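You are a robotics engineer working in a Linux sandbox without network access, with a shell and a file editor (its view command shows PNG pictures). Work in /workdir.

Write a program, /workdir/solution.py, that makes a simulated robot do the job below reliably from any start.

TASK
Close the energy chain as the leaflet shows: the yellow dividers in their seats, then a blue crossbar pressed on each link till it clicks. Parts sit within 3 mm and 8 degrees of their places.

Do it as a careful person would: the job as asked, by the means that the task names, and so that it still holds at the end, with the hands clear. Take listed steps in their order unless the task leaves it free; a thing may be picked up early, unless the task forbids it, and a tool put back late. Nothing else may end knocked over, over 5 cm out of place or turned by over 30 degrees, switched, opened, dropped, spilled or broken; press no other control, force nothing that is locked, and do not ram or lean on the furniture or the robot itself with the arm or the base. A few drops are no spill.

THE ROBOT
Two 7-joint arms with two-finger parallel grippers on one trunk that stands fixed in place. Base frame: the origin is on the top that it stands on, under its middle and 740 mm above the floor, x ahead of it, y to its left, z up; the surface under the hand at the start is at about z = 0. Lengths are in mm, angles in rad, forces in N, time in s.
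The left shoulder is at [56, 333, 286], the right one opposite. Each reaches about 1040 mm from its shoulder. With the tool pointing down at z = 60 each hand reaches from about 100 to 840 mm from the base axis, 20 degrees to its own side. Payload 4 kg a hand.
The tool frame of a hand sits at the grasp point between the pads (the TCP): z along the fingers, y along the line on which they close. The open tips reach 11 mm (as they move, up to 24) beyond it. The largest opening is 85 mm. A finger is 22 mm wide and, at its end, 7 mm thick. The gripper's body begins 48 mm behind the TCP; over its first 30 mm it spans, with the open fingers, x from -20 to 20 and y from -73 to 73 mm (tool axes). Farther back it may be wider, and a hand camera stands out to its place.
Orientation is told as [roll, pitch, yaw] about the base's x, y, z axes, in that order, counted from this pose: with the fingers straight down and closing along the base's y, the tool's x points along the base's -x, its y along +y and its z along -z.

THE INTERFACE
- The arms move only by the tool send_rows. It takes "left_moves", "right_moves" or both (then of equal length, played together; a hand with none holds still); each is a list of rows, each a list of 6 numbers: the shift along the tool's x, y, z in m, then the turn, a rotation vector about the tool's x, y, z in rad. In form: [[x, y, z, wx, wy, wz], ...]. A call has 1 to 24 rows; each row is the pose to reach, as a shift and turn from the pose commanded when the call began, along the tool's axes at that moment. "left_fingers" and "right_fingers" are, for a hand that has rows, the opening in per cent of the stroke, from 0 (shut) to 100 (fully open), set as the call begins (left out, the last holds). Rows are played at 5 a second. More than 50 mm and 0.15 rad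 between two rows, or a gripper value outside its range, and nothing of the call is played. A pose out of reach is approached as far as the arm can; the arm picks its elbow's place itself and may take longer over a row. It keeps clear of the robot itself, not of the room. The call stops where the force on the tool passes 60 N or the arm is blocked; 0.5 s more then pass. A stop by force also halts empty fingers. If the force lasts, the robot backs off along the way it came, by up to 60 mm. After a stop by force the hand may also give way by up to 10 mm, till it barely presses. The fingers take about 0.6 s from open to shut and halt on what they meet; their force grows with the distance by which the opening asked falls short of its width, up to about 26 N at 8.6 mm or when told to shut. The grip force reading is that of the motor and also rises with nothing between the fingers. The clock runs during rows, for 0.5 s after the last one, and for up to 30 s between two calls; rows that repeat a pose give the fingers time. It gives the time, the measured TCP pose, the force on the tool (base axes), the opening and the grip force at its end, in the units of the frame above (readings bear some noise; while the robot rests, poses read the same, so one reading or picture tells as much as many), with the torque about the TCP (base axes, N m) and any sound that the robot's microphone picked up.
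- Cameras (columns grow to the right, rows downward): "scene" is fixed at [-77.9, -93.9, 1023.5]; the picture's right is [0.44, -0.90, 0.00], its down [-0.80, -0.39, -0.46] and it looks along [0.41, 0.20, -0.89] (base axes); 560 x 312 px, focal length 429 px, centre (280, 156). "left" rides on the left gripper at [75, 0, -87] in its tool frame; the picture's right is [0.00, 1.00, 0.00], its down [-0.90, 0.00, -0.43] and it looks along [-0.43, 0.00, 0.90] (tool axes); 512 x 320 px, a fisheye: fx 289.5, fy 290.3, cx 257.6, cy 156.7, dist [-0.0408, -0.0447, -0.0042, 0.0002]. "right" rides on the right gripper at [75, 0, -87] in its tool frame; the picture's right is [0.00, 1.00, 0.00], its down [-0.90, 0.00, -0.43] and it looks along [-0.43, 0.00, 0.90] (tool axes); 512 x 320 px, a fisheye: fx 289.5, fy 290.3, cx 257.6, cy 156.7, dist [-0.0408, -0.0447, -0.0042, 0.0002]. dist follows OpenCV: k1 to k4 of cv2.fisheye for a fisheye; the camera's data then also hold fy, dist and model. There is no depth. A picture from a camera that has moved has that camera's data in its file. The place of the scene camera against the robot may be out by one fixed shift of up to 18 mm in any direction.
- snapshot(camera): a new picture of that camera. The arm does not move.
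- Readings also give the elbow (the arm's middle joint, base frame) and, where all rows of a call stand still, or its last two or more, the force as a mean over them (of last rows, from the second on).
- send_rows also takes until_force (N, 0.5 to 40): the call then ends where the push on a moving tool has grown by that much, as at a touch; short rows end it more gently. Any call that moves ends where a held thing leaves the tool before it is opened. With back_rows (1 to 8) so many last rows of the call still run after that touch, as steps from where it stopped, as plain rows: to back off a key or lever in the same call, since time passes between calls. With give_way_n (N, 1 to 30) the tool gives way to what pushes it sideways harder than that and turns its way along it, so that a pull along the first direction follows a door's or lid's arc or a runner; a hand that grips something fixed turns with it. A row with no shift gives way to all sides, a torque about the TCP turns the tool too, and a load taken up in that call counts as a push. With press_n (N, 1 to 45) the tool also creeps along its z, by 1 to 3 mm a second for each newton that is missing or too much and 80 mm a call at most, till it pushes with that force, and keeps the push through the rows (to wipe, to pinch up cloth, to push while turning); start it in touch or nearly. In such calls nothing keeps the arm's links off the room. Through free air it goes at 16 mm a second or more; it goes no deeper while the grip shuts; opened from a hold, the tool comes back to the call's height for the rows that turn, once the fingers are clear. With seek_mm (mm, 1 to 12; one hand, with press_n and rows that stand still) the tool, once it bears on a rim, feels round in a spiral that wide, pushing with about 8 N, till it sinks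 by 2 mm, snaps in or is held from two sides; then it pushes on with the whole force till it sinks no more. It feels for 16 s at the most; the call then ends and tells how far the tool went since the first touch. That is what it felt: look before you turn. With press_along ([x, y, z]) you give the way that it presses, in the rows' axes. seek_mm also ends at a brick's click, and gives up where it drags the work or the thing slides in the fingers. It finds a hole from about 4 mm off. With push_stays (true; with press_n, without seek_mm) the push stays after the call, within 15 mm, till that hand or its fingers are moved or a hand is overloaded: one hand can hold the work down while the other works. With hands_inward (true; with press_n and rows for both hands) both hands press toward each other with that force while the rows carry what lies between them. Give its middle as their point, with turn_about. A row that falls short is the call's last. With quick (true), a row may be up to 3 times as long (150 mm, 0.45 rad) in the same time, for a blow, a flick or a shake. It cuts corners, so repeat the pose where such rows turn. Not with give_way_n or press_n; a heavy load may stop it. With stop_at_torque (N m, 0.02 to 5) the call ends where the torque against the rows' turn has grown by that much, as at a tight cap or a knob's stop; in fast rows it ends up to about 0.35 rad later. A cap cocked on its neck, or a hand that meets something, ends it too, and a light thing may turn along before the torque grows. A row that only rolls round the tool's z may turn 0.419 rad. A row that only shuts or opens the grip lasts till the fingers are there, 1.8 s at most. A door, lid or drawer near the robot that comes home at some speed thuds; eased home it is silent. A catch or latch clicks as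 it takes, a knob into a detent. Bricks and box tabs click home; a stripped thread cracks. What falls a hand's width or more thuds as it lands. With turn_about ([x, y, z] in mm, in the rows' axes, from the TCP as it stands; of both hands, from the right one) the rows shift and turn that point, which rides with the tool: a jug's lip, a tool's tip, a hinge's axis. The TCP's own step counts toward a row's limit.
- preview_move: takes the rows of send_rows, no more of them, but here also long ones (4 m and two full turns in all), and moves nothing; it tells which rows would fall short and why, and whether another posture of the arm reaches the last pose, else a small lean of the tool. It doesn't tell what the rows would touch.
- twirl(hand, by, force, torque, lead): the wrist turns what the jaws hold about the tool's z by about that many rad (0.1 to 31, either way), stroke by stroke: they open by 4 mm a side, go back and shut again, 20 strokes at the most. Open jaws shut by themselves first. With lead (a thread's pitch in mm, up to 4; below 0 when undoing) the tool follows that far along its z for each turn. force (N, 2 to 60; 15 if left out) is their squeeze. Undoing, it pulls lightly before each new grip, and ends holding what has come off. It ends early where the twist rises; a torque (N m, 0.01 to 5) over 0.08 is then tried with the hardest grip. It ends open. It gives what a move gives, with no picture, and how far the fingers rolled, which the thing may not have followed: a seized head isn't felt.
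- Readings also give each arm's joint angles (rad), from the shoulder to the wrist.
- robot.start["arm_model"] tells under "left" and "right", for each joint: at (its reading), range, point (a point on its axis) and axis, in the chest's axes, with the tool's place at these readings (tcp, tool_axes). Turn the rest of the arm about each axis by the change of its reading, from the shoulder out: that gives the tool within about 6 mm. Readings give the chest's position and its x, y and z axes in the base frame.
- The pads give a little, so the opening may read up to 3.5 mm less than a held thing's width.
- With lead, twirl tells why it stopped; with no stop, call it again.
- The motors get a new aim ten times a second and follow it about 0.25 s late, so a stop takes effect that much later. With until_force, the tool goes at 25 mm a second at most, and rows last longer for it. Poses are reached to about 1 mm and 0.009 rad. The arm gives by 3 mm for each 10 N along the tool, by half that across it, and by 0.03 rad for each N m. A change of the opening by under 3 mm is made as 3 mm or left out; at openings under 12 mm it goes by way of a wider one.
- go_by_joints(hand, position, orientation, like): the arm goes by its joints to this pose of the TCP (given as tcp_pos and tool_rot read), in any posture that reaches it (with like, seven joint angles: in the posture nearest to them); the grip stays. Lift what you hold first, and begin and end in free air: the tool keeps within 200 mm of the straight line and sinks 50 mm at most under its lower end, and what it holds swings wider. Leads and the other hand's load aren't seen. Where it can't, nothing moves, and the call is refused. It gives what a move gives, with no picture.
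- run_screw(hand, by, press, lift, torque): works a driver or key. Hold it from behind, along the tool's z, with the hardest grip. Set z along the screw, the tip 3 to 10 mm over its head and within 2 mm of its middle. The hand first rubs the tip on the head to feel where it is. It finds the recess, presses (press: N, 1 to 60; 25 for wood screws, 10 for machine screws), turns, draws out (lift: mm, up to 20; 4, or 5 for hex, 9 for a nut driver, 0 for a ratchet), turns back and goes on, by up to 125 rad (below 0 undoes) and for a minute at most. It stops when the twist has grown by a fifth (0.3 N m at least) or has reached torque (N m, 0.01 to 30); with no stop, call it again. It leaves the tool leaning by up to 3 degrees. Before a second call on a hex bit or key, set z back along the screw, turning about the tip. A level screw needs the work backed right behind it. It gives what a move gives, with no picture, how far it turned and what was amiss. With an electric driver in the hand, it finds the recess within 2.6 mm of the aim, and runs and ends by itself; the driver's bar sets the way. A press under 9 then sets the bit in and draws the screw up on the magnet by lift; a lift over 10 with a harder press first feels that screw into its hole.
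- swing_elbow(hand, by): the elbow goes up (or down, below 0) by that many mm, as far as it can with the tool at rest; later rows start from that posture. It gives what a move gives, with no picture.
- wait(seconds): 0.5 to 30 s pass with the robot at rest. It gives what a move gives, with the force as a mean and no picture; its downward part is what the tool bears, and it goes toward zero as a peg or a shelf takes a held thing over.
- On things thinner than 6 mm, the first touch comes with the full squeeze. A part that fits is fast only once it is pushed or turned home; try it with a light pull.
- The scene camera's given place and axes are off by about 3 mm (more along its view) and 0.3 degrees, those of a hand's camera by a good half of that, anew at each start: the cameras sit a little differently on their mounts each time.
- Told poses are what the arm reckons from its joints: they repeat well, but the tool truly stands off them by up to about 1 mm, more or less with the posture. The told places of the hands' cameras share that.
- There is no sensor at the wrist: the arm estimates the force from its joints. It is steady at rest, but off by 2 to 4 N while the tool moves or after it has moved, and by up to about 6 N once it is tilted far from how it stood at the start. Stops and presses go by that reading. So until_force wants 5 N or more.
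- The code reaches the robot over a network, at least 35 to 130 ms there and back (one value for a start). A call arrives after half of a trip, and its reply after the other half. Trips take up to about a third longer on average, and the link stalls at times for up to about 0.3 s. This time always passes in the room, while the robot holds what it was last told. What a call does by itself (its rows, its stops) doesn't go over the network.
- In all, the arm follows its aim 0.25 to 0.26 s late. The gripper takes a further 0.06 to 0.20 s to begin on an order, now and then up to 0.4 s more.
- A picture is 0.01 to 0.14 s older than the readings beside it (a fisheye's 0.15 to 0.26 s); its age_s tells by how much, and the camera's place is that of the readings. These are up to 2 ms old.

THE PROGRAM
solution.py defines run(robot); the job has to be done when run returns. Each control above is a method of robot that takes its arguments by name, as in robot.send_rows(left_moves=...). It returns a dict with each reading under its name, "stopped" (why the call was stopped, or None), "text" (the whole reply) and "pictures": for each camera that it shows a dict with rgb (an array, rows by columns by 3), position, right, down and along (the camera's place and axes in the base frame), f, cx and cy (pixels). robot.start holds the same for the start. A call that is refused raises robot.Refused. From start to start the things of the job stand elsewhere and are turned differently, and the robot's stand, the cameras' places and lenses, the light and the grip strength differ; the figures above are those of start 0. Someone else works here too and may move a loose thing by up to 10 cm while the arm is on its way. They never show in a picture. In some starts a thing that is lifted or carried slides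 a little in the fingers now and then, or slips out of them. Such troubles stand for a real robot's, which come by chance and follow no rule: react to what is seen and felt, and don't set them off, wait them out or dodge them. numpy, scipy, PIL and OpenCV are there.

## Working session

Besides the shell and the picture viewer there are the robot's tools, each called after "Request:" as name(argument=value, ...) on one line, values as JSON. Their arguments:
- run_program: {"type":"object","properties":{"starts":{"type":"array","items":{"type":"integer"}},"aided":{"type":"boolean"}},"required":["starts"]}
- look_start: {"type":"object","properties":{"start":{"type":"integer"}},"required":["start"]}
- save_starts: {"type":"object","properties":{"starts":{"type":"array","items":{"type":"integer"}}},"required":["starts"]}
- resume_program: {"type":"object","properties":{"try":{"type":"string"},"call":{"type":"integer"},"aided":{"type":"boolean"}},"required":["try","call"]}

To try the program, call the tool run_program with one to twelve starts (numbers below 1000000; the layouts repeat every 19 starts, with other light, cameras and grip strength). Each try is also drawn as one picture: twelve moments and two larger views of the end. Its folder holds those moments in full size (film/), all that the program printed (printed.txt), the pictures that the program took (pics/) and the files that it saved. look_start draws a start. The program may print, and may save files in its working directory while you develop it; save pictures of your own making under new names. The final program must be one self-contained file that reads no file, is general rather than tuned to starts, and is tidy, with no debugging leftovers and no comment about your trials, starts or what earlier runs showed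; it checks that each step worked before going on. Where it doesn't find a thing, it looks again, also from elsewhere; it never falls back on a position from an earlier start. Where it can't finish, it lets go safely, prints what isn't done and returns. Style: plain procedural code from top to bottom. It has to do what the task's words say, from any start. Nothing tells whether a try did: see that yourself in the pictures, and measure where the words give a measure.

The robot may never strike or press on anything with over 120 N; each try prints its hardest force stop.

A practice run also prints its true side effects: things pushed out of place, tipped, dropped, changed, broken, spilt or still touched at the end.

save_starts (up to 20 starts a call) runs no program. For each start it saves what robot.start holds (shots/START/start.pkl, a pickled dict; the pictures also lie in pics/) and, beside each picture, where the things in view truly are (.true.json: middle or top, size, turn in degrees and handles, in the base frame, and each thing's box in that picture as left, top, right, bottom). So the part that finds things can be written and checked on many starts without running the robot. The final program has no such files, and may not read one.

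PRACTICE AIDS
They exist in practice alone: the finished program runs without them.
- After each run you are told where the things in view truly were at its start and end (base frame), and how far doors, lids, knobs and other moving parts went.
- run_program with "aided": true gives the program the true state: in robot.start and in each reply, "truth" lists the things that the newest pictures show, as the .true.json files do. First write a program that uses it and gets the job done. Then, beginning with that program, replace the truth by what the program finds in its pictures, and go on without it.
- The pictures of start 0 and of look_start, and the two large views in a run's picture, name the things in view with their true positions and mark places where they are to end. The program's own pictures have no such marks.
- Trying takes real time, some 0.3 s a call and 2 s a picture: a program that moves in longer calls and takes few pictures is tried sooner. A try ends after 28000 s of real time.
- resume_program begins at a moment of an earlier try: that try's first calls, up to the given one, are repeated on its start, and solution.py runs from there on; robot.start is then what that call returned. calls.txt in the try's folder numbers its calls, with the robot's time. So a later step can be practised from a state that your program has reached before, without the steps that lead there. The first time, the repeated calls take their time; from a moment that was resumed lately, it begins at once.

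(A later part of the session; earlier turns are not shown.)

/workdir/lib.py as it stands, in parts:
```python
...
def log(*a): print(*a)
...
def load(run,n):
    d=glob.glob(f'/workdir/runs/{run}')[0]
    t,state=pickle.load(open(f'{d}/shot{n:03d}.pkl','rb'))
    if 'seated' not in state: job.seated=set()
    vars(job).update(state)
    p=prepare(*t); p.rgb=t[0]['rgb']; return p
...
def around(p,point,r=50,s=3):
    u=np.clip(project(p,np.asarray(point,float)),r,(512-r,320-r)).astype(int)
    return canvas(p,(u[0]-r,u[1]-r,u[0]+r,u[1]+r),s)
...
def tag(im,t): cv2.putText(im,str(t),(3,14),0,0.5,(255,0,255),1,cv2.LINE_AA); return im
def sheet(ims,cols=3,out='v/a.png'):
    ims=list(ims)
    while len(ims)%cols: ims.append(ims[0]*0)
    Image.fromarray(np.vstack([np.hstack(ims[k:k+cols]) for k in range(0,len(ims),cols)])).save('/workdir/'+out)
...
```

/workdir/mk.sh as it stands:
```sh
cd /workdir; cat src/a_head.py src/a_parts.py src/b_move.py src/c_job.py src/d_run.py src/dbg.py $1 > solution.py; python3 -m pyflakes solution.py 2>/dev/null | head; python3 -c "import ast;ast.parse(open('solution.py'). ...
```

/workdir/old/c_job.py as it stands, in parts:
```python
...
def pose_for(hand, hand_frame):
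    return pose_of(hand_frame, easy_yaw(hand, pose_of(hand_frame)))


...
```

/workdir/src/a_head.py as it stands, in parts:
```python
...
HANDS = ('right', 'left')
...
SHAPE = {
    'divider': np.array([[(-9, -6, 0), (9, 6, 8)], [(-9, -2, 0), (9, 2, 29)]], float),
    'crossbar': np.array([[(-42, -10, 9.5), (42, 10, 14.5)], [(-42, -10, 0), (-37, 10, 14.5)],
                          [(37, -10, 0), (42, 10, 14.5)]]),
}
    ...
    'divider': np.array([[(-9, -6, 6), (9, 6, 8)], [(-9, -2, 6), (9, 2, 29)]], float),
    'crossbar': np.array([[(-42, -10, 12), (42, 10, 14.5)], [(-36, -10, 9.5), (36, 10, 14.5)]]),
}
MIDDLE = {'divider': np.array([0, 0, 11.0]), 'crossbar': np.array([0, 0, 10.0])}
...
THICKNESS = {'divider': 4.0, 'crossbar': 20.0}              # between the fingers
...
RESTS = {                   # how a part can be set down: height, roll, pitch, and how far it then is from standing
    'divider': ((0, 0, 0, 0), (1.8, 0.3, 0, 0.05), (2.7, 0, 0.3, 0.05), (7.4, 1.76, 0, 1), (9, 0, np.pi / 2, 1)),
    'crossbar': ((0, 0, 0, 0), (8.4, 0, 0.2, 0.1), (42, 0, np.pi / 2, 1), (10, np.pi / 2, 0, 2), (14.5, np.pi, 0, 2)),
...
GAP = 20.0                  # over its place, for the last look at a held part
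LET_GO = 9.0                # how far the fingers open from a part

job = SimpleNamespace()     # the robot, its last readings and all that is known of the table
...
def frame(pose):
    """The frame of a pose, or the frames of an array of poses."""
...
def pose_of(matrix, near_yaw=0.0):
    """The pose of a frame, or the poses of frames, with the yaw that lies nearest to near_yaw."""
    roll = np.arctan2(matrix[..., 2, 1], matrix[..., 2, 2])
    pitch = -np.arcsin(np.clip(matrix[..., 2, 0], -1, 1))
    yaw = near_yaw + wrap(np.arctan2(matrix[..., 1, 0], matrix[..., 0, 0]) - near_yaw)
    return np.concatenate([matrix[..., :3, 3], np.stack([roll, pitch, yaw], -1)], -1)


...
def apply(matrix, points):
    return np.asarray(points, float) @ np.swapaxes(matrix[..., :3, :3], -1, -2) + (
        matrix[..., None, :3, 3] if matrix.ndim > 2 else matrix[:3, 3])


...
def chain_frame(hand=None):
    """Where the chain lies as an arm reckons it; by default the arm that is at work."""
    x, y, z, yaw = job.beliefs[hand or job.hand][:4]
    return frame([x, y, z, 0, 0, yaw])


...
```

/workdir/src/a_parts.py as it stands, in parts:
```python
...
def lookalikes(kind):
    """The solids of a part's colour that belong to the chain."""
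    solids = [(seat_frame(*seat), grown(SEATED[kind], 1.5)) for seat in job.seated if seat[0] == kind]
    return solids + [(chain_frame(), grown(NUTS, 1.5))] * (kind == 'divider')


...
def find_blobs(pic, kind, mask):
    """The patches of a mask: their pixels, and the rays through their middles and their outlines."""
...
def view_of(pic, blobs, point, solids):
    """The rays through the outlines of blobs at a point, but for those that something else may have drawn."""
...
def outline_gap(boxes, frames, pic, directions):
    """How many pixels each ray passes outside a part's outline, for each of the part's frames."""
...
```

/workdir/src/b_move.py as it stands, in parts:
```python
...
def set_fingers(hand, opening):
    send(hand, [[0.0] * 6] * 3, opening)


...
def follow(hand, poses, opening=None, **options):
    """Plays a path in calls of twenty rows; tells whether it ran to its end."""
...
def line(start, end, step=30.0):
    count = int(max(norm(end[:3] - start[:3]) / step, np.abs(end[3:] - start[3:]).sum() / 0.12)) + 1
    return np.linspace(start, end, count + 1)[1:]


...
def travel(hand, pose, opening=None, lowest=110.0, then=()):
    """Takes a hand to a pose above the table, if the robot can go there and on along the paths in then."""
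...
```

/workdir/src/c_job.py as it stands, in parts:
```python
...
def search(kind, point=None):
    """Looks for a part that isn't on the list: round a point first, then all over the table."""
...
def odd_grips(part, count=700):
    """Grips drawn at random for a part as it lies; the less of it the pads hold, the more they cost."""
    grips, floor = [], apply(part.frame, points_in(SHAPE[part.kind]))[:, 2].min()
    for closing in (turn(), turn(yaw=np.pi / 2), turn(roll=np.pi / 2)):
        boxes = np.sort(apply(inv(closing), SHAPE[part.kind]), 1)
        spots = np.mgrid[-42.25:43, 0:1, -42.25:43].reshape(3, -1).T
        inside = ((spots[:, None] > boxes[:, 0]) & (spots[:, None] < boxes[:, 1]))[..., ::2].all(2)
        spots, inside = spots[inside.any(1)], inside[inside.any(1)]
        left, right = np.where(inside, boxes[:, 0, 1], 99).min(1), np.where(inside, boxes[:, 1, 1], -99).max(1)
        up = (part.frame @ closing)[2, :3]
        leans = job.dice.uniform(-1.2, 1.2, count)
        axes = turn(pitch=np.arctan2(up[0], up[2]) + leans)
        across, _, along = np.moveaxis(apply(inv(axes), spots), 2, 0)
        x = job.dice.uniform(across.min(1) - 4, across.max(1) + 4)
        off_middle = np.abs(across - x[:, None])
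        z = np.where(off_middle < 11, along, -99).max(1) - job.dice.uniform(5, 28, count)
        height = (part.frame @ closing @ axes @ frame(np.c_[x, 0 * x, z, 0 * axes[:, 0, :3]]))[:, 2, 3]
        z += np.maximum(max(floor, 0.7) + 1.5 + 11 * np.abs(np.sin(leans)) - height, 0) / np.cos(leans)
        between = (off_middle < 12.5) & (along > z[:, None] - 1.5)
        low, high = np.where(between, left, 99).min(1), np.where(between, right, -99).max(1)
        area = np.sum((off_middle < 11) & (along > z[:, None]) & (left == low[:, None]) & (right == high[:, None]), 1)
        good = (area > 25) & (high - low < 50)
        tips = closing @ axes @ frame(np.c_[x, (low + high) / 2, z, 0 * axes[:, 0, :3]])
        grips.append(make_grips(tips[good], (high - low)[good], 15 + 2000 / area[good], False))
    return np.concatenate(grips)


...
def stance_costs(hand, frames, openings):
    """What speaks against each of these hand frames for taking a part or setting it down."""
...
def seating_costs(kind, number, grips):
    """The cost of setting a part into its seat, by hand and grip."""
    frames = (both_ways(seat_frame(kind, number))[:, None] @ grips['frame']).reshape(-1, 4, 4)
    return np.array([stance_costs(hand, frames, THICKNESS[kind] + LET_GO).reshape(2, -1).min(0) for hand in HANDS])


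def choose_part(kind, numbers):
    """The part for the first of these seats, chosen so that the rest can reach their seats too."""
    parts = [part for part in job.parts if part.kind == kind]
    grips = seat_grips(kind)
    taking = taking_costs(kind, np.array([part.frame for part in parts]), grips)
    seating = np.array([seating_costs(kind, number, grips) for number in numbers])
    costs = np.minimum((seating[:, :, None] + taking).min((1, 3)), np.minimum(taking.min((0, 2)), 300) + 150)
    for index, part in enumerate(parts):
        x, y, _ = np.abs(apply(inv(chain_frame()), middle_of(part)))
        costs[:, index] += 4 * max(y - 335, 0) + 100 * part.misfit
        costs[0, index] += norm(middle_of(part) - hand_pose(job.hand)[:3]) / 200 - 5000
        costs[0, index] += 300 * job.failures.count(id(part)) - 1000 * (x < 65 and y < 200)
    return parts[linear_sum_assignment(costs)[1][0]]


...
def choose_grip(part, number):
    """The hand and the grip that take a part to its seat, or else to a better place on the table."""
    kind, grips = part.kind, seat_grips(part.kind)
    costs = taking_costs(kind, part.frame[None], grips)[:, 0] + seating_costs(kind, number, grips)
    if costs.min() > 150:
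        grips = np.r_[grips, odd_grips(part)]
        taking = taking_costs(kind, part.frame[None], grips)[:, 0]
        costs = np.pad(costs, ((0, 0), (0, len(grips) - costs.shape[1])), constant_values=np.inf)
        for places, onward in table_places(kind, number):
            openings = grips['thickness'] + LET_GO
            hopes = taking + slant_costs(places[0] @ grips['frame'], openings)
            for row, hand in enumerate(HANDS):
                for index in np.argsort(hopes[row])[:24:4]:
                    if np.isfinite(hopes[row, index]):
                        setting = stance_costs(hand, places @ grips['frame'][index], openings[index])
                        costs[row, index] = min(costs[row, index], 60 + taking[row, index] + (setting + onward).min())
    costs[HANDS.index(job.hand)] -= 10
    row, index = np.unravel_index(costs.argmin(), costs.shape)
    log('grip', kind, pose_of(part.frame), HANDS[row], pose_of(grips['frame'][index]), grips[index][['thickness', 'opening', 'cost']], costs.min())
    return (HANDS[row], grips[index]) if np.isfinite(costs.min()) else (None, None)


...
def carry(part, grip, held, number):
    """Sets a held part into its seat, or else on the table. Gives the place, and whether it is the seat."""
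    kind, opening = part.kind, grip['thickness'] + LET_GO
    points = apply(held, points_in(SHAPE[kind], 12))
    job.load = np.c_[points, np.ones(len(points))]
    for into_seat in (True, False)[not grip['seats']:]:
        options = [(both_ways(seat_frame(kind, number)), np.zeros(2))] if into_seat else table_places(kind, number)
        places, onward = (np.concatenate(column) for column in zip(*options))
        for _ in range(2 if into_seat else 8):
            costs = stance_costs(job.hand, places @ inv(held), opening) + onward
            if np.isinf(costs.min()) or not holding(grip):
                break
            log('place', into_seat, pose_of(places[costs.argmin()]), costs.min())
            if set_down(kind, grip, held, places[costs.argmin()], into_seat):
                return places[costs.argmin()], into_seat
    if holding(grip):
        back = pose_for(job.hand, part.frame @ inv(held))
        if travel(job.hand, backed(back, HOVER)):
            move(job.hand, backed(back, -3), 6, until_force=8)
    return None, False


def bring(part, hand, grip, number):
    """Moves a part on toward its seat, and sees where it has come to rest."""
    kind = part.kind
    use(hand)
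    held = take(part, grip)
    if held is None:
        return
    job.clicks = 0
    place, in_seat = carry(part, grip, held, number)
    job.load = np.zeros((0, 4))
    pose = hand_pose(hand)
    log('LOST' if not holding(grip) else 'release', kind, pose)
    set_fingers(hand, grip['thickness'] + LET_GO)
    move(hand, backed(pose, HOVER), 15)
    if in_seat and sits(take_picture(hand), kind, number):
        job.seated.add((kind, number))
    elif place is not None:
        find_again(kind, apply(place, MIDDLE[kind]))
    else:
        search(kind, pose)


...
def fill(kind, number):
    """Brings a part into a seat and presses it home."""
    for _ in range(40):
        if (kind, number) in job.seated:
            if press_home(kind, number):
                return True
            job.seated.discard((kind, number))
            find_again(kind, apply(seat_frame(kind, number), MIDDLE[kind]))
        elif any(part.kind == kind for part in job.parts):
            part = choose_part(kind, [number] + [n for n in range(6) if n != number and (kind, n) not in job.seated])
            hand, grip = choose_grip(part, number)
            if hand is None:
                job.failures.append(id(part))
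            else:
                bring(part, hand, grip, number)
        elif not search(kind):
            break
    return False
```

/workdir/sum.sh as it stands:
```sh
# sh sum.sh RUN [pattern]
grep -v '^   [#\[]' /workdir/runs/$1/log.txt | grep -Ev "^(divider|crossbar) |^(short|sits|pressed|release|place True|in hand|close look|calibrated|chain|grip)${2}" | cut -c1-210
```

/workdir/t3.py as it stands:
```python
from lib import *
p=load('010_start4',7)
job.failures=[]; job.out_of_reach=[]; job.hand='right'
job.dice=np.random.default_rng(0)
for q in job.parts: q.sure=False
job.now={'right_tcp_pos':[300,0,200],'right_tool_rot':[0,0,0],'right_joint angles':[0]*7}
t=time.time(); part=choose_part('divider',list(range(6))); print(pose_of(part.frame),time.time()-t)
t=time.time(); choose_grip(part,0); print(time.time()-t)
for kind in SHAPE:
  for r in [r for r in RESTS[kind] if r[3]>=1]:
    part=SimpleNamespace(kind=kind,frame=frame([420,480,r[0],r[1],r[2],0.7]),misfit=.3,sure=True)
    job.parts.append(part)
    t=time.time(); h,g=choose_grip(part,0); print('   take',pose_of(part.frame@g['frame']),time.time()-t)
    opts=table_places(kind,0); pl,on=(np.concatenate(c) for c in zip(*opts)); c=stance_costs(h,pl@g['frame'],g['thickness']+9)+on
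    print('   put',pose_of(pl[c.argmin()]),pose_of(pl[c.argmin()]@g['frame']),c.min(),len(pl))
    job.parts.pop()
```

```bash
cd /workdir && for s in 3 5; do echo == $s; sh sum.sh 011_start$s | head -20; done; echo == 4; sh sum.sh 011_start4 | cut -c1-170 | head -40; grep 'shot' runs/011_start3/log.txt | tail -1
```

```text
== 3

SEEK short 1.77 [-2.78  0.24]
== 5

SEEK short 2.8 [-2.48 -2.14]
SEEK short -0.44 [-1.89 -0.81]
== 4

   preview right right hand would fall short: row 18, 19, 20, 21, 22 (row 18: the arm would meet the robot's body; short by 5.0 mm and 0.035 rad; no clear posture reaches
   preview right right hand would fall short: row 15, 16, 17, 18, 19, 20, 21, 22, 23 (row 15: the arm would meet the robot's body; short by 7.0 mm and 0.122 rad; no clear
   preview right right hand would fall short: row 20, 21, 22, 23 (row 20: the arm would meet the robot's body; short by 20.0 mm and 0.087 rad; no clear posture reaches th
   preview right right hand would fall short: row 20, 21, 22, 23, 24 (row 20: the arm would meet the robot's body; short by 20.0 mm and 0.087 rad; no clear posture reache
lying divider 234 [434.48 -60.13  10.95] [([430.17, -64.  ,  13.32,  -0.41,   1.45,   0.28]), 1.62, 0.78, 1.0]
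   preview right right hand would fall short: row 21, 22, 23, 24 (row 21: the arm would meet the robot's body; short by 17.0 mm and 0.052 rad; no clear posture reaches th
   preview right right hand would fall short: row 21, 22, 23, 24 (row 21: the arm would meet the robot's body; short by 16.0 mm and 0.052 rad; no clear posture reaches th
   preview right right hand would fall short: row 21, 22, 23, 24 (row 21: the arm would meet the robot's body; short by 17.0 mm and 0.035 rad; no clear posture reaches th
   preview right right hand would fall short: row 20, 21, 22, 23, 24 (row 20: the arm would meet the robot's body; short by 17.0 mm and 0.035 rad; no clear posture reache
   preview right right hand would fall short: row 22, 23, 24 (row 22: the arm would meet the robot's body; short by 28.0 mm and 0.0 rad; another posture of the arm reache
   preview right right hand would fall short: row 22, 23, 24 (row 22: the arm would meet the robot's body; short by 20.0 mm and 0.0 rad; another posture of the arm reache
   preview right right hand would fall short: row 22, 23, 24 (row 22: the arm would meet the robot's body; short by 10.0 mm and 0.0 rad; another posture of the arm reache
   preview right right hand would fall short: row 21, 22, 23, 24 (row 21: the arm would meet the robot's body; short by 21.0 mm and 0.0 rad; another posture of the arm re
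   preview right right hand would fall short: row 21, 22, 23, 24 (row 21: the arm would meet the robot's body; short by 7.0 mm and 0.017 rad; no clear posture reaches the
   preview right right hand would fall short: row 21, 22, 23, 24 (row 21: the arm would meet the robot's body; short by 6.0 mm and 0.017 rad; no clear posture reaches the
   preview right right hand would fall short: row 21, 22, 23, 24 (row 21: the arm would meet the robot's body; short by 7.0 mm and 0.017 rad; no clear posture reaches the
   preview right right hand would fall short: row 20, 21, 22, 23, 24 (row 20: the arm would meet the robot's body; short by 7.0 mm and 0.017 rad; no clear posture reaches
lying crossbar 623 [473.16 363.96  13.46] [([460.13, 379.16,  13.31,   1.47,   0.12,   1.68]), 1.84, 0.79, 0.84]
lying crossbar 74 [437.7  233.24  10.19] [([451.09, 222.77,  -0.91,  -0.  ,  -0.  ,   3.12]), 0.4, 1.0, 0.89]
LOST crossbar [312.   327.8  112.9    0.    -0.15   3.14]
search crossbar [312.  327.8  11. ] [[272.43 343.58  10.  ]
 [274.02 379.26  10.  ]
 [261.14 293.28  10.  ]]
lying crossbar 1727 [288.25 329.62  35.54] [([303.57, 331.76,  40.22,   1.51,  -0.5 ,  -2.59]), 0.49, 0.96, 0.98]
place False [425.23 353.7   41.92   0.5   -1.57   1.06] 277.4
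lying crossbar 1032 [458.8  351.91  10.73] [([467.38, 363.53,   9.33,   1.58,  -0.01,   0.04]), 0.4, 1.0, 1.0]
place False [423.96 285.87  41.63   0.     1.57  -0.  ] 299.99
lying crossbar 1534 [462.81 298.55   7.15] [([461.81, 297.89,  13.92,   3.12,  -0.01,   3.04]), 0.51, 1.0, 1.0]
place False [193.97 355.9   41.63   0.5   -1.57  -2.07] 311.63
lying crossbar 946 [192.54 364.55  40.66] [([191.45, 355.32,  40.72,   1.41,   1.57,   2.95]), 0.42, 1.0, 1.0]
LOST crossbar [425.6  143.4  110.4    0.01   0.     1.98]
search crossbar [425.6 143.4  11. ] [[427.88 124.59  10.  ]
 [378.41  -4.78  10.  ]
 [377.73  -5.36  10.  ]
 [427.98 129.51  10.  ]
 [427.49 121.46  10.  ]
 [380.68  -4.21  10.  ]]
lying crossbar 2478 [428.45 125.42  12.5 ] [([428.66, 124.58,  -0.53,   0.04,  -0.  ,  -1.66]), 0.37, 1.0, 1.0]
LOST crossbar [102.3  226.    77.3    0.    -0.3   -3.22]
   [shot 48] left call 286 cpu 14.1
```

```bash
cd /workdir && grep -n 'lying crossbar 1727' runs/011_start4/log.txt; awk '/lying crossbar 1727/{f=1} f{print; n++} n>62{exit}' runs/011_start4/log.txt | grep -v 'n=2[0-9]\|n=1[0-9]' | cut -c1-215 | sed 's/  */ /g'
```

```text
371:lying crossbar 1727 [288.25 329.62  35.54] [([303.57, 331.76,  40.22,   1.51,  -0.5 ,  -2.59]), 0.49, 0.96, 0.98]
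lying crossbar 1727 [288.25 329.62 35.54] [([303.57, 331.76, 40.22, 1.51, -0.5 , -2.59]), 0.49, 0.96, 0.98]
grip crossbar [303.57 331.76 40.22 1.51 -0.5 -2.59] right [ 9.31 19.8 12. -1.57 -0. -0.91] (5., 20., 25.31) 375.92
 #319 send l t=452.5 n=6 [165.7 714.5 330.6] [0.01, -0.0, 2.3] F [ 1.1 0. -0.7] w 85.3 0.0 
 #322 send r t=459.6 n=2 {'fingers': 24} [300.1 340.3 106.6] [-0.05, 0.41, -2.64] F [ 0.6 0.3 -0.2] w 19.9 0.1 
 [shot 55] right call 323 cpu 50.7
close look crossbar True [[([ 1.14, -1.02, 0. , 0. , 0. , -0.01]), 0.75, 1.0, 0.93]]
 #324 send r t=460.7 n=2 [301.4 339.4 87.5] [-0.06, 0.41, -2.64] F [1.2 0.9 0.5] w 19.9 0.1 
 #325 send r t=462.4 n=5 {'l_force': 8} [300. 340.5 62.1] [-0.06, 0.41, -2.64] F [0.7 0.8 0.1] w 19.9 0.0 
 #326 send r t=463.8 n=3 {'fingers': 0} [299.9 340.7 63.1] [-0.06, 0.41, -2.65] F [1.5 0.2 1. ] w 6.1 41.6 
 #327 send r t=465.1 n=4 [301.9 338.9 107.9] [-0.06, 0.39, -2.64] F [1. 0.8 0.2] w 6.1 42.2 
place False [425.23 353.7 41.92 0.5 -1.57 1.06] 277.4
 #331 send r t=477.1 n=3 [404.9 342.1 71.6] [0.0, -0.67, 0.0] F [2. 0. 0.1] w 6.1 42.0 
 [shot 56] right call 332 cpu 53.07
in hand crossbar [([-1.69, -0.28, 0.14, -0. , -0.01, 0. ]), 0.26, 0.81, 0.63]
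 #333 send r t=478.2 n=2 [407.1 342.3 69.8] [-0.01, -0.64, -0.0] F [ 0.4 0.4 -0.7] w 6.1 42.2 
 #334 send r t=480.3 n=8 {'l_force': 8} [407.4 342.5 52.2] [0.01, -0.65, -0.01] F [0.5 0. 3.2] w 6.1 42.0 
short -0.84 [0.43 0.44]
release crossbar [407.4 342.5 52.2 0.01 -0.65 -0.01]
 #335 send r t=481.8 n=3 {'fingers': 16} [406.7 341.7 49.6] [0.01, -0.65, -0.01] F [-0.2 -0.3 0.5] w 14.1 0.0 
 #336 send r t=483.4 n=5 [408.4 342.7 97.7] [0.01, -0.65, -0.01] F [1.9 0.4 0. ] w 14.1 0.0 
 #339 send r t=490.1 n=4 [ 379.8 -399.4 329.9] [0.01, 0.0, -1.0] F [ 1. -0.6 1.2] w 14.1 0.0 
 [shot 57] left call 342 cpu 53.3
 #345 send l t=499.3 n=2 {'fingers': 100} [424.6 342.7 123. ] [0.0, -0.0, -1.57] F [ 1. 1.7 -0.8] w 85.3 0.0 
 [shot 58] left call 346 cpu 53.41
 [shot 59] left call 349 cpu 53.51
lying crossbar 1032 [458.8 351.91 10.73] [([467.38, 363.53, 9.33, 1.58, -0.01, 0.04]), 0.4, 1.0, 1.0]
grip crossbar [467.38 363.53 9.33 1.58 -0.01 0.04] left [10.94 22.13 12. -1.57 -0. 0.5 ] (5., 20., 23.77) 399.32
 [shot 60] left call 353 cpu 59.41
close look crossbar True [[([ 0.25, -0.35, 0. , 0. , 0. , -0. ]), 0.87, 1.0, 1.0]]
 #354 send l t=517.8 n=2 [478.7 351. 56.6] [0.01, -0.51, 0.04] F [ 1.9 0.9 -1.3] w 19.5 0.1 
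 #355 send l t=519.5 n=5 {'l_force': 8} [478.8 352.4 31.7] [0.01, -0.51, 0.04] F [ 2.4 1.6 -0.8] w 19.5 0.1 
 #356 send l t=521.1 n=3 {'fingers': 0} [478.9 352.4 31.8] [0.01, -0.51, 0.04] F [ 2.6 1.1 -0.4] w 6.1 42.1 
 #357 send l t=522.4 n=4 [478.8 350.2 76.2] [0.02, -0.51, 0.03] F [ 1.3 0.8 -2.7] w 6.1 42.5 
place False [423.96 285.87 41.63 0. 1.57 -0. ] 299.99
 #361 send l t=533.3 n=3 [436.2 308.3 51.2] [-0.01, 1.07, 1.57] F [ 1. -1.1 -2.3] w 6.1 41.8 
 [shot 61] left call 362 cpu 61.91
in hand crossbar [([2.23, 0.59, 1.37, 0. , 0.02, 0. ]), 0.62, 0.92, 0.73]
 #363 send l t=534.4 n=2 [435.8 308.1 46.7] [0.01, 1.07, 1.57] F [ 0.5 -0.7 -1.4] w 6.1 42.6 
 #364 send l t=536.6 n=8 {'l_force': 8} [436.6 309.2 31.6] [0.0, 1.08, 1.58] F [ 1.4 -0.5 0.4] w 6.1 42.3 STOP ['stopped in row 8 (left hand): touch']
short 1.07 [0.64 0.88]
release crossbar [436.6 309.2 31.6 0. 1.08 1.58]
 #365 send l t=538.0 n=3 {'fingers': 16} [436.5 309.2 31.6] [0.0, 1.08, 1.58] F [ 0.7 -0.7 -0.4] w 14.1 0.1 
 #366 send l t=539.5 n=5 [436.5 308.9 76.9] [0.0, 1.08, 1.58] F [ 0.8 -0.8 -1.9] w 14.1 0.0 
 [shot 62] left call 369 cpu 62.11
 #372 send l t=548.3 n=2 {'fingers': 100} [433.9 285.7 121.9] [-0.0, 0.01, -2.09] F [ 1.6 1.8 -0.7] w 85.3 0.1 
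 [shot 63] left call 373 cpu 62.21
 [shot 64] left call 376 cpu 62.3
lying crossbar 1534 [462.81 298.55 7.15] [([461.81, 297.89, 13.92, 3.12, -0.01, 3.04]), 0.51, 1.0, 1.0]
```

```bash
cd /workdir && cat > t2.py <<'E'
from lib import *
ims=[]
for n,pt in ((55,(303,331,40)),(56,(425,353,60)),(58,(467,363,9)),(59,(467,363,9)),(61,(424,286,60)),(62,(461,298,9)),(63,(461,298,9)),(64,(461,298,9))):
    p=load('011_start4',n)
    im,px=around(p,pt,100,1.5)
    ims.append(tag(im,n))
sheet(ims,4)
E
python3 t2.py
```

```text
(no output)
```

View /workdir/v/a.png

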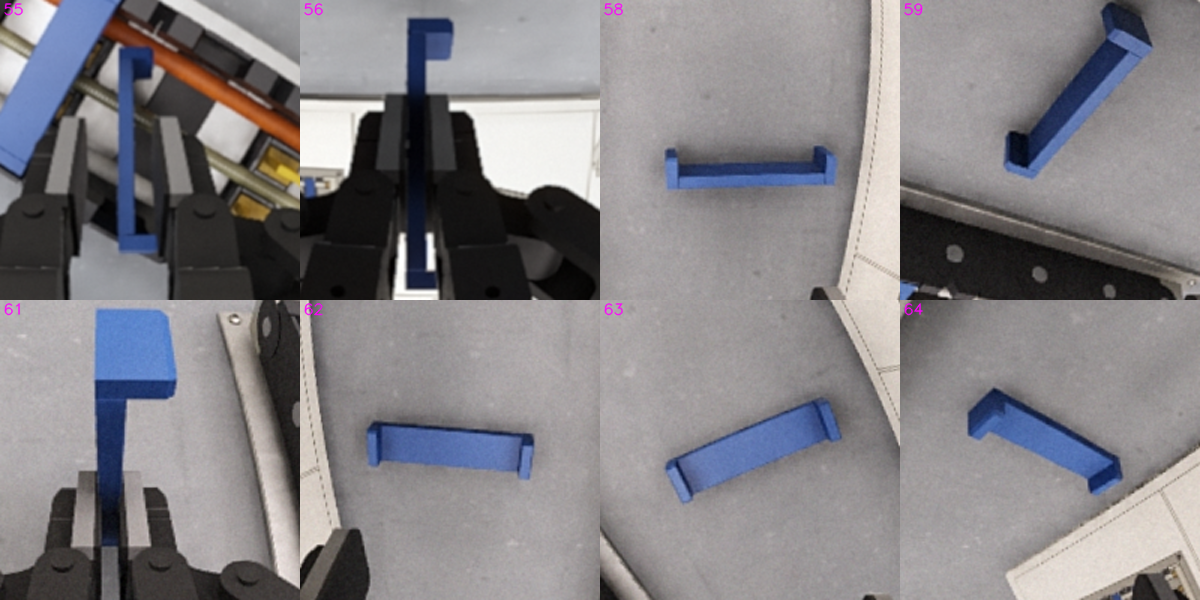

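```bash
cd /workdir && cat > t5.py <<'E'
from lib import *
import re
from scipy.optimize import least_squares
def sets(run,kind,limit=6):
    L=open(f'runs/{run}/log.txt').read().split('\n'); shots=[]; out=[]
    for l in L:
        m=re.search(r'\[shot (\d+)',l)
        if m: shots.append(int(m.group(1)))
        if l.startswith('lying '+kind) and '[([' in l:
            v=[float(x) for x in re.findall(r'-?\d+\.?\d*',l.split('[([')[1])]
            if v[6]<0.6 and v[8]>0.95 and not any(o[0]==shots[-3:] for o in out): out.append((shots[-3:],v[:6]))
    return out[:limit]
for kind,run in (('crossbar','011_start4'),('divider','011_start9')):
    data=[]
    for ns,pose in sets(run,kind):
        pics=[load(run,n) for n in ns]; F=frame(pose); mid=apply(F,MIDDLE[kind]); views=[]
        for p in pics:
            _,o=view_of(p,find_blobs(p,kind,p.masks[kind]),mid,lookalikes(kind))
            views.append((p,o[np.abs(outline_gap(SHAPE[kind],F[None],p,o)[0])<4]))
        data.append((F,views))
    def shape(q):
        if kind=='crossbar':
            L,W,H,P,G=q; return np.array([[(-L,-W,14.5-P),(L,W,14.5)],[(-L,-W,14.5-H),(G-L,W,14.5)],[(L-G,-W,14.5-H),(L,W,14.5)]])
        L,W,H,P,T,L2=q; return np.array([[(-L,-W,0),(L,W,H)],[(-L2,-P,2),(L2,P,T)]])
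    q0=np.array([42,10,14.5,5,5.]) if kind=='crossbar' else np.array([9,6,8,2,29,9.])
    def res(v):
        B=shape(v[:len(q0)]); ps=v[len(q0):].reshape(-1,6)
        return np.concatenate([outline_gap(B,(F@frame(d*(1,1,1,.05,.05,.05)))[None],p,o)[0] for (F,vs),d in zip(data,ps) for p,o in vs])
    v0=np.r_[q0,np.zeros(6*len(data))]
    r=least_squares(res,v0,loss='cauchy',f_scale=0.5,diff_step=None,x_scale=1.0,max_nfev=30)
    print(kind,len(data),r.x[:len(q0)],np.abs(res(v0)).mean(),np.abs(r.fun).mean())
    print(np.array([pose_of(F@frame(d*(1,1,1,.05,.05,.05)))[2:5] for (F,_),d in zip(data,r.x[len(q0):].reshape(-1,6))]).tolist().__repr__()[:0], [pose_of(F@frame(d*(1,1,1,.05,.05,.05)))[2:5] for (F,_),d in zip(data,r.x[len(q0):].reshape(-1,6))])
ims=[]
for ns,pose in sets('011_start9','divider')[:3]:
    for n in ns:
        p=load('011_start9',n); ims.append(around(p,apply(frame(pose),(0,0,14)),33,4)[0])
sheet(ims[:8],4)
E
python3 t5.py; grep -h "'fingers': 0}" runs/011_start[49]/log.txt | grep 'n=3' | sed 's/.* w //' | cut -d' ' -f1 | sort -n | uniq -c | tr '\n' ';'
```

```text
crossbar 5 [41.7   9.75 14.48  5.65  5.29] 0.42395513002844304 0.32855919790181276
 [array([40.61,  1.53, -0.5 ]), array([ 9.48,  1.57, -0.01]), array([13.76,  3.11,  0.  ]), array([41.11, -1.53,  1.57]), array([-0.07,  0.05,  0.  ])]
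divider 6 [ 8.87  5.91  7.95  1.56 28.74  8.81] 0.43568515744418473 0.31846472519249003
 [array([7.09, 1.77, 0.02]), array([0.38, 0.  , 0.  ]), array([ 6.29,  1.75, -0.  ]), array([ 6.59, -1.75,  0.01]), array([ 6.24, -1.75,  0.01]), array([6.42, 1.76, 0.01])]
      1 0.0;      7 3.9;      6 4.0;      2 6.1;     27 17.9;     11 18.4;     10 19.9;
```

View /workdir/v/a.png

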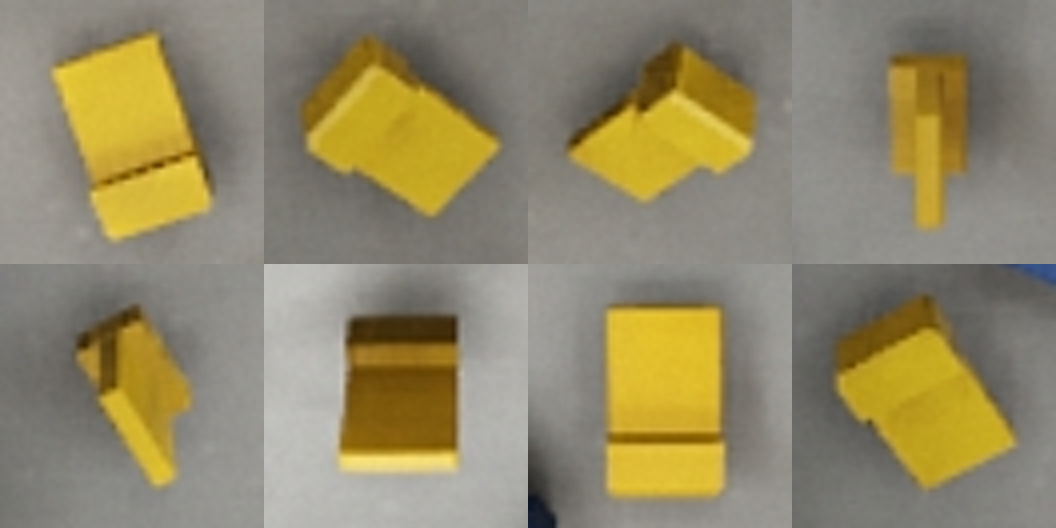

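```bash
cd /workdir && python3 - <<'E'
s=open('src/a_head.py').read()
s=s.replace('''[[(-42, -10, 9.5), (42, 10, 14.5)], [(-42, -10, 0), (-37, 10, 14.5)],
                          [(37, -10, 0), (42, 10, 14.5)]]''','''[[(-42, -10, 8.5), (42, 10, 14.5)], [(-42, -10, 0), (-36.3, 10, 14.5)],
                          [(36.3, -10, 0), (42, 10, 14.5)]]''').replace("[(-36, -10, 9.5), (36, 10, 14.5)]","[(-36, -10, 8.5), (36, 10, 14.5)]")
s=s.replace("    'divider': ((0, 0, 0, 0), (1.8, 0.3, 0, 0.05), (2.7, 0, 0.3, 0.05), (7.4, 1.76, 0, 1), (9, 0, np.pi / 2, 1)),",
"    'divider': ((0, 0, 0, 0), (2, 0, 0.22, 0.05), (5, 0.2, 0, 0.1), (9, 0.2, 0, 0.2), (7, 1.76, 0, 1),\n                (9, 0, np.pi / 2, 1)),")
s=s.replace("LET_GO = 9.0                # how far the fingers open from a part","LET_GO = {True: 9.0, False: 26.0}       # how far the fingers open from a part: in its seat, and on the table")
open('src/a_head.py','w').write(s)
s=open('src/c_job.py').read()
s=s.replace("THICKNESS[kind] + LET_GO).reshape(2, -1).min(0) for hand in HANDS])","opening).reshape(2, -1).min(0) for hand in HANDS])").replace('''    return np.array([stance_costs(hand, frames, opening)''','''    opening = THICKNESS[kind] + LET_GO[True]
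    return np.array([stance_costs(hand, frames, opening)''')
s=s.replace("openings = grips['thickness'] + LET_GO\n","openings = grips['thickness'] + LET_GO[False]\n")
s=s.replace("    kind, opening = part.kind, grip['thickness'] + LET_GO\n","    kind = part.kind\n")
s=s.replace("costs = stance_costs(job.hand, places @ inv(held), opening) + onward","costs = stance_costs(job.hand, places @ inv(held), grip['thickness'] + LET_GO[into_seat]) + onward")
s=s.replace("    set_fingers(hand, grip['thickness'] + LET_GO)\n","    set_fingers(hand, grip['opening'] if place is None else grip['thickness'] + LET_GO[in_seat])\n")
s=s.replace("4 * max(y - 335, 0) + 100 * part.misfit","(20 * max(y - 345, 0) + 100 * part.misfit) * (not part.sure)")
s=s.replace("good = (area > 25)","good = (area > 20)")
open('src/c_job.py','w').write(s)
E
python3 t3.py | head -6
cat > src/t_drop.py <<'E'


# ---- practice harness: lets parts fall near the chain
_set_down = set_down
_dropped = {'divider': 0, 'crossbar': 0}
_last = [None]
def set_down(kind, grip, held, place, into_seat):
    rng = _last[0] = _last[0] or np.random.default_rng(int(abs(job.beliefs['right'][0]) * 1e6) % 100000)
    done = sum(s[0] == kind for s in job.seated)
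    if into_seat and _dropped[kind] <= done and done in DROPS[kind]:
        _dropped[kind] = done + 1
        for _ in range(10):
            y = apply(inv(chain_frame()), place[:3, 3])[1]
            spot = apply(chain_frame(), (rng.uniform(-62, 62), np.clip(y + rng.uniform(-70, 70), -185, 185), rng.uniform(108, 125)))
            pose = pose_for(job.hand, frame([*spot, rng.uniform(-.2, .2), rng.uniform(-.3, .3), rng.uniform(-3.14, 3.14)]))
            if travel(job.hand, pose):
                a = rng.uniform(0, 6.28)
                log('DROP', kind, apply(inv(chain_frame()), spot))
                follow(job.hand, line(pose, pose + (30 * np.cos(a), 30 * np.sin(a), 0, 0, 0, 0), 12), grip['thickness'] + 25)
                set_fingers(job.hand, 0)
                return False
    return _set_down(kind, grip, held, place, into_seat)
DROPS = {'divider': (0, 1, 2, 3, 4, 5), 'crossbar': (0, 1, 2, 3, 4, 5)}
_fill = fill
def fill(kind, number):
    ok = _fill(kind, number)
    log('FILLED' if ok else 'FAILED', kind, number, job.now['t'])
    return ok
E
sed -i 's/for _ in range(40):/for _ in range(25):/' src/c_job.py; sh mk.sh src/t_drop.py
```

```text
[344.76  25.86  -0.21   0.    -0.     0.85] 0.5686817169189453
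grip divider [344.76  25.86  -0.21   0.    -0.     0.85] left [ 0.   0.  41.5  0.  -0.   0. ] (4., 19., 0.) 10.568636107063234
0.09527587890625
grip divider [420.   480.     7.     1.76  -0.     0.7 ] left [ 0.   24.71 11.8   0.    1.31  1.57] (18., 33., 75.61) 260.28769671479716
   take [430.46 467.58  29.05   0.    -0.45   2.27] 2.8002755641937256
   put [194.88 565.79   8.79   0.2   -0.     1.57] [173.01 565.84  25.26   0.     1.11   3.14] 93.88184345438995 1320
```

Request:
run_program(starts=[0,1])

```text
start 0: the program ran to its end; ended at 954 s after 642 calls; force stops 0; side effects: none; picture: runs/012_start0/film.png
truly, at the start (base frame, mm): chain divider middle [458.0, 351.0, 15.0], turned -22.0 degrees; chain divider middle [294.0, -155.0, 15.0], turned -103.0 degrees; chain divider middle [198.0, 303.0, 15.0], turned 158.0 degrees; chain divider middle [564.0, -154.0, 15.0], turned 70.0 degrees; chain divider middle [224.0, 376.0, 15.0], turned -116.0 degrees; chain divider middle [512.0, -143.0, 15.0], turned -134.0 degrees; crossbar middle [119.0, 212.0, 8.0], turned -68.0 degrees; crossbar middle [445.0, 204.0, 8.0], turned -78.0 degrees; crossbar middle [420.0, 32.0, 8.0], turned -159.0 degrees; crossbar middle [149.0, 58.0, 8.0], turned -90.0 degrees; crossbar middle [167.0, 117.0, 8.0], turned 60.0 degrees; crossbar middle [421.0, -104.0, 8.0], turned -17.0 degrees; cone dish middle [375.0, 526.0, 11.0], turned -90.0 degrees; energy chain leaflet middle [629.0, 105.0, 133.0], turned -90.0 degrees; cone dish middle [510.0, 526.0, 11.0], turned -90.0 degrees; tension spring middle [380.0, -255.0, 12.0], turned -90.0 degrees
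truly, at the end (base frame, mm): chain divider middle [296.0, 92.0, 15.0], turned -2.0 degrees; chain divider middle [297.0, 242.0, 28.0], turned -90.0 degrees; chain divider middle [302.0, 157.0, 19.0], turned -91.0 degrees; chain divider middle [323.0, 133.0, 28.0], turned 90.0 degrees; chain divider middle [323.0, 242.0, 28.0], turned -90.0 degrees; chain divider middle [291.0, 188.0, 23.0], turned 77.0 degrees; crossbar middle [119.0, 212.0, 8.0], turned -68.0 degrees; crossbar middle [445.0, 204.0, 8.0], turned -78.0 degrees; crossbar middle [420.0, 32.0, 8.0], turned -159.0 degrees; crossbar middle [149.0, 58.0, 8.0], turned -90.0 degrees; crossbar middle [167.0, 117.0, 8.0], turned 60.0 degrees; crossbar middle [421.0, -104.0, 8.0], turned -17.0 degrees; cone dish middle [240.0, 526.0, 11.0], turned -90.0 degrees; steel tension disc middle [403.0, -409.0, 38.0], turned -90.0 degrees; steel tension disc middle [403.0, -473.0, 38.0], turned -90.0 degrees; brass tension disc middle [467.0, -409.0, 38.0], turned -90.0 degrees
Not done: divider 4 and all that follows it.

start 1: the program ran to its end; ended at 1217 s after 829 calls; force stops 0; side effects: none; picture: runs/012_start1/film.png
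truly, at the start (base frame, mm): chain divider middle [166.0, 166.0, 15.0], turned 108.0 degrees; chain divider middle [211.0, 211.0, 15.0], turned -158.0 degrees; chain divider middle [401.0, 311.0, 15.0], turned 166.0 degrees; chain divider middle [391.0, -160.0, 15.0], turned -86.0 degrees; chain divider middle [210.0, 284.0, 15.0], turned 121.0 degrees; chain divider middle [316.0, -94.0, 15.0], turned -36.0 degrees; crossbar middle [451.0, 211.0, 8.0], turned -128.0 degrees; crossbar middle [392.0, 447.0, 8.0], turned 149.0 degrees; crossbar middle [463.0, 336.0, 8.0], turned -151.0 degrees; crossbar middle [456.0, 108.0, 8.0], turned -26.0 degrees; crossbar middle [497.0, -86.0, 8.0], turned -120.0 degrees; crossbar middle [127.0, 80.0, 8.0], turned -53.0 degrees; tension spring middle [435.0, -205.0, 12.0], turned -90.0 degrees; energy chain leaflet middle [614.0, 181.0, 133.0], turned -87.0 degrees; tension spring middle [380.0, -205.0, 12.0], turned -90.0 degrees; tension spring middle [435.0, -260.0, 12.0], turned -90.0 degrees
truly, at the end (base frame, mm): chain divider middle [323.0, 293.0, 28.0], turned 90.0 degrees; chain divider middle [78.0, 273.0, 5.0], turned 134.0 degrees; chain divider middle [323.0, 182.0, 28.0], turned 90.0 degrees; chain divider middle [327.0, 49.0, 22.0], turned 76.0 degrees; chain divider middle [296.0, 292.0, 28.0], turned 90.0 degrees; chain divider middle [297.0, 183.0, 28.0], turned -90.0 degrees; crossbar middle [451.0, 211.0, 8.0], turned -128.0 degrees; crossbar middle [392.0, 447.0, 8.0], turned 149.0 degrees; crossbar middle [464.0, 336.0, 8.0], turned -152.0 degrees; crossbar middle [457.0, 107.0, 8.0], turned -26.0 degrees; crossbar middle [497.0, -86.0, 8.0], turned -120.0 degrees; crossbar middle [127.0, 80.0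, 8.0], turned -53.0 degrees; cone dish middle [240.0, 576.0, 11.0], turned -90.0 degrees; cone dish middle [375.0, 576.0, 11.0], turned -90.0 degrees; steel tension disc middle [403.0, -423.0, 38.0], turned -90.0 degrees; steel tension disc middle [403.0, -359.0, 38.0], turned -90.0 degrees
Not done: divider 5 and all that follows it.
```

```bash
cd /workdir && cat > ev.py <<'E'
import sys,re
# compact event list
last=None;n=0;shot=0
pat=sys.argv[2] if len(sys.argv)>2 else 'DROP|lying|grip|MISSED|LOST|FILLED|FAILED|place False|search'
for l in open(f'/workdir/runs/{sys.argv[1]}/log.txt'):
    m=re.match(r'   \[shot (\d+)',l)
    if m: shot=m.group(1)
    if re.match(r' *('+pat+')',l):
        l=re.sub(r'[\[\](),]',' ',l); l=re.sub(r'(\d)\.(\d)\d*(?= |$)',lambda m:m.group(0),l); l=re.sub(r'(\d\d)\.\d*',r'\1',l); l=re.sub(r'-?\b0\. ','0 ',l); l=' '.join(l.split()).replace('divider','D').replace('crossbar','C')
        if l.startswith('search'): l=l[:22]
        if l==last: n+=1; continue
        if n: print('   x',n+1)
        print(shot,l[:150]); last=l;n=0
if n: print('   x',n+1)
E
python3 ev.py 012_start0 | head -70
```

```text
6 grip D 198 303 -0.17 0 0 -0.21 right 0 0 41 0 0 -3.14 4. 19 0 -0.41
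10 DROP D -9.56 121 111
10 LOST D 329 233 110 -0.12 0.17 -1.66
13 search D 329 233 11 30
16 lying D 944 300 242 16 290 243 17 1.29 0.01 1.58 0.34 0.96 0.41
16 grip D 290 243 17 1.29 0.01 1.58 left 0 20 20 0 0.61 1.57 18 26 115 262
20 MISSED True -0.05 -0.65 0.33 0.01 0 0
23 lying D 968 303 243 16 291 244 16 1.08 -0.09 1.57 0.75 0.99 0.55
23 grip D 291 244 16 1.08 -0.09 1.57 left 0 22 32 0 1. 1.57 18 26 91 235
24 place False 424 315 -0.23 0 0 -0.78 54
28 lying D 343 425 316 11 425 316 -0.51 0.01 0.01 2.28 0.56 1.0 1.0
28 lying D 319 458 351 12 458 352 -0.24 -0.01 0 2.74 0.55 1.0 1.0
28 grip D 222 376 -0.01 0 0 1.22 right -3.66 0 42 0 0.15 -3.14 4. 19 0 12
31 FILLED D 0 234
31 grip D 425 316 -0.51 0.01 0.01 2.28 left 0 0 41 0 0 0 4. 19 0 8.84
32 DROP D -9.68 100 108
32 LOST D 307 235 108 -0.11 0.29 4.59
35 search D 307 235 11 29
38 lying D 911 300 157 15 291 157 9.09 0.92 0 1.56 0.16 1.0 0.63
38 grip D 291 157 9.09 0.92 0 1.56 right 0 0 41 0 0 0 4. 19 0 inf
   x 4
38 grip D 292 -155 -0.07 0 0 1.33 left 0 0 41 0 0 0 4. 19 0 -2.15
41 FILLED D 1 336
41 grip D 458 352 -0.24 -0.01 0 2.74 left 0 0 41 0 0 0 4. 19 0 -2.43
42 DROP D 39 28 112
42 LOST D 331 158 111 0.16 0.04 0.65
45 search D 331 158 11 29
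48 lying D 984 296 93 13 296 79 12 1.5 -0.01 3.11 0.38 1.0 0.74
48 lying D 875 301 158 15 291 157 10 -0.74 -0.19 -1.76 0.9 0.97 0.77
48 grip D 296 79 12 1.5 -0.01 3.11 right 0 0 41 0 0 0 4. 19 0 inf
   x 4
48 grip D 568 -151 -0.23 0 0 1.07 right -10 0 41 0 0.45 -3.14 4. 19 0 27
51 FILLED D 2 437
51 grip D 514 -141 -0.23 0 0 0.74 right -3.66 0 42 0 0.15 -3.14 4. 19 0 1.88
52 DROP D -17 71 113
52 LOST D 320 181 113 0.04 -0.14 0.14
55 search D 320 181 11 29
58 lying D 1248 291 188 17 299 187 16 0.38 0.25 -1.56 1.19 0.97 0.99
58 lying D 1092 300 157 13 289 158 10 1.01 -0.15 1.54 0.35 0.98 0.68
61 search D 308 215 10 29
64 search D 458 215 10 28
67 search D 138 214 10 31
70 search D 309 -4.89 10 
73 search D 308 405 10
76 search D 459 -4.65 10
79 search D 139 -5.16 10
82 search D 458 405 10
85 search D 138 404 10
88 search D 608 405 10
91 search D 309 -214 10 3
97 search D 459 -214 10
100 search D 139 -215 10
103 search D 609 -194 10
103 grip D 289 158 10 1.01 -0.15 1.54 right 0 0 41 0 0 0 4. 19 0 inf
   x 4
103 grip D 435 -310 -0.07 0 0 2.65 right 0 0 41 0 0 0 4. 19 0 -2.37
107 lying D 247 434 -309 11 437 -304 11 -2.43 1.49 1.51 1.67 0.79 1.0
110 search D 435 -310 11 4
113 lying D 267 434 -309 11 430 -313 14 0.46 1.43 1.33 1.63 0.79 1.0
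116 search D 459 -214 10 4
119 search D 309 -214 10 4
122 search D 609 -194 10 4
125 search D 459 -4.65 10
128 search D 139 -215 10
131 search D 309 -4.89 10 
134 lying D 1253 291 187 18 300 187 16 0.42 0.17 -1.45 1.31 0.97 0.98
134 lying D 1101 300 156 14 289 158 10 0.93 -0.12 1.59 0.59 1.0 0.66
137 search D 139 -5.16 10
140 search D 458 215 10 27
143 search D 308 215 10 28
```

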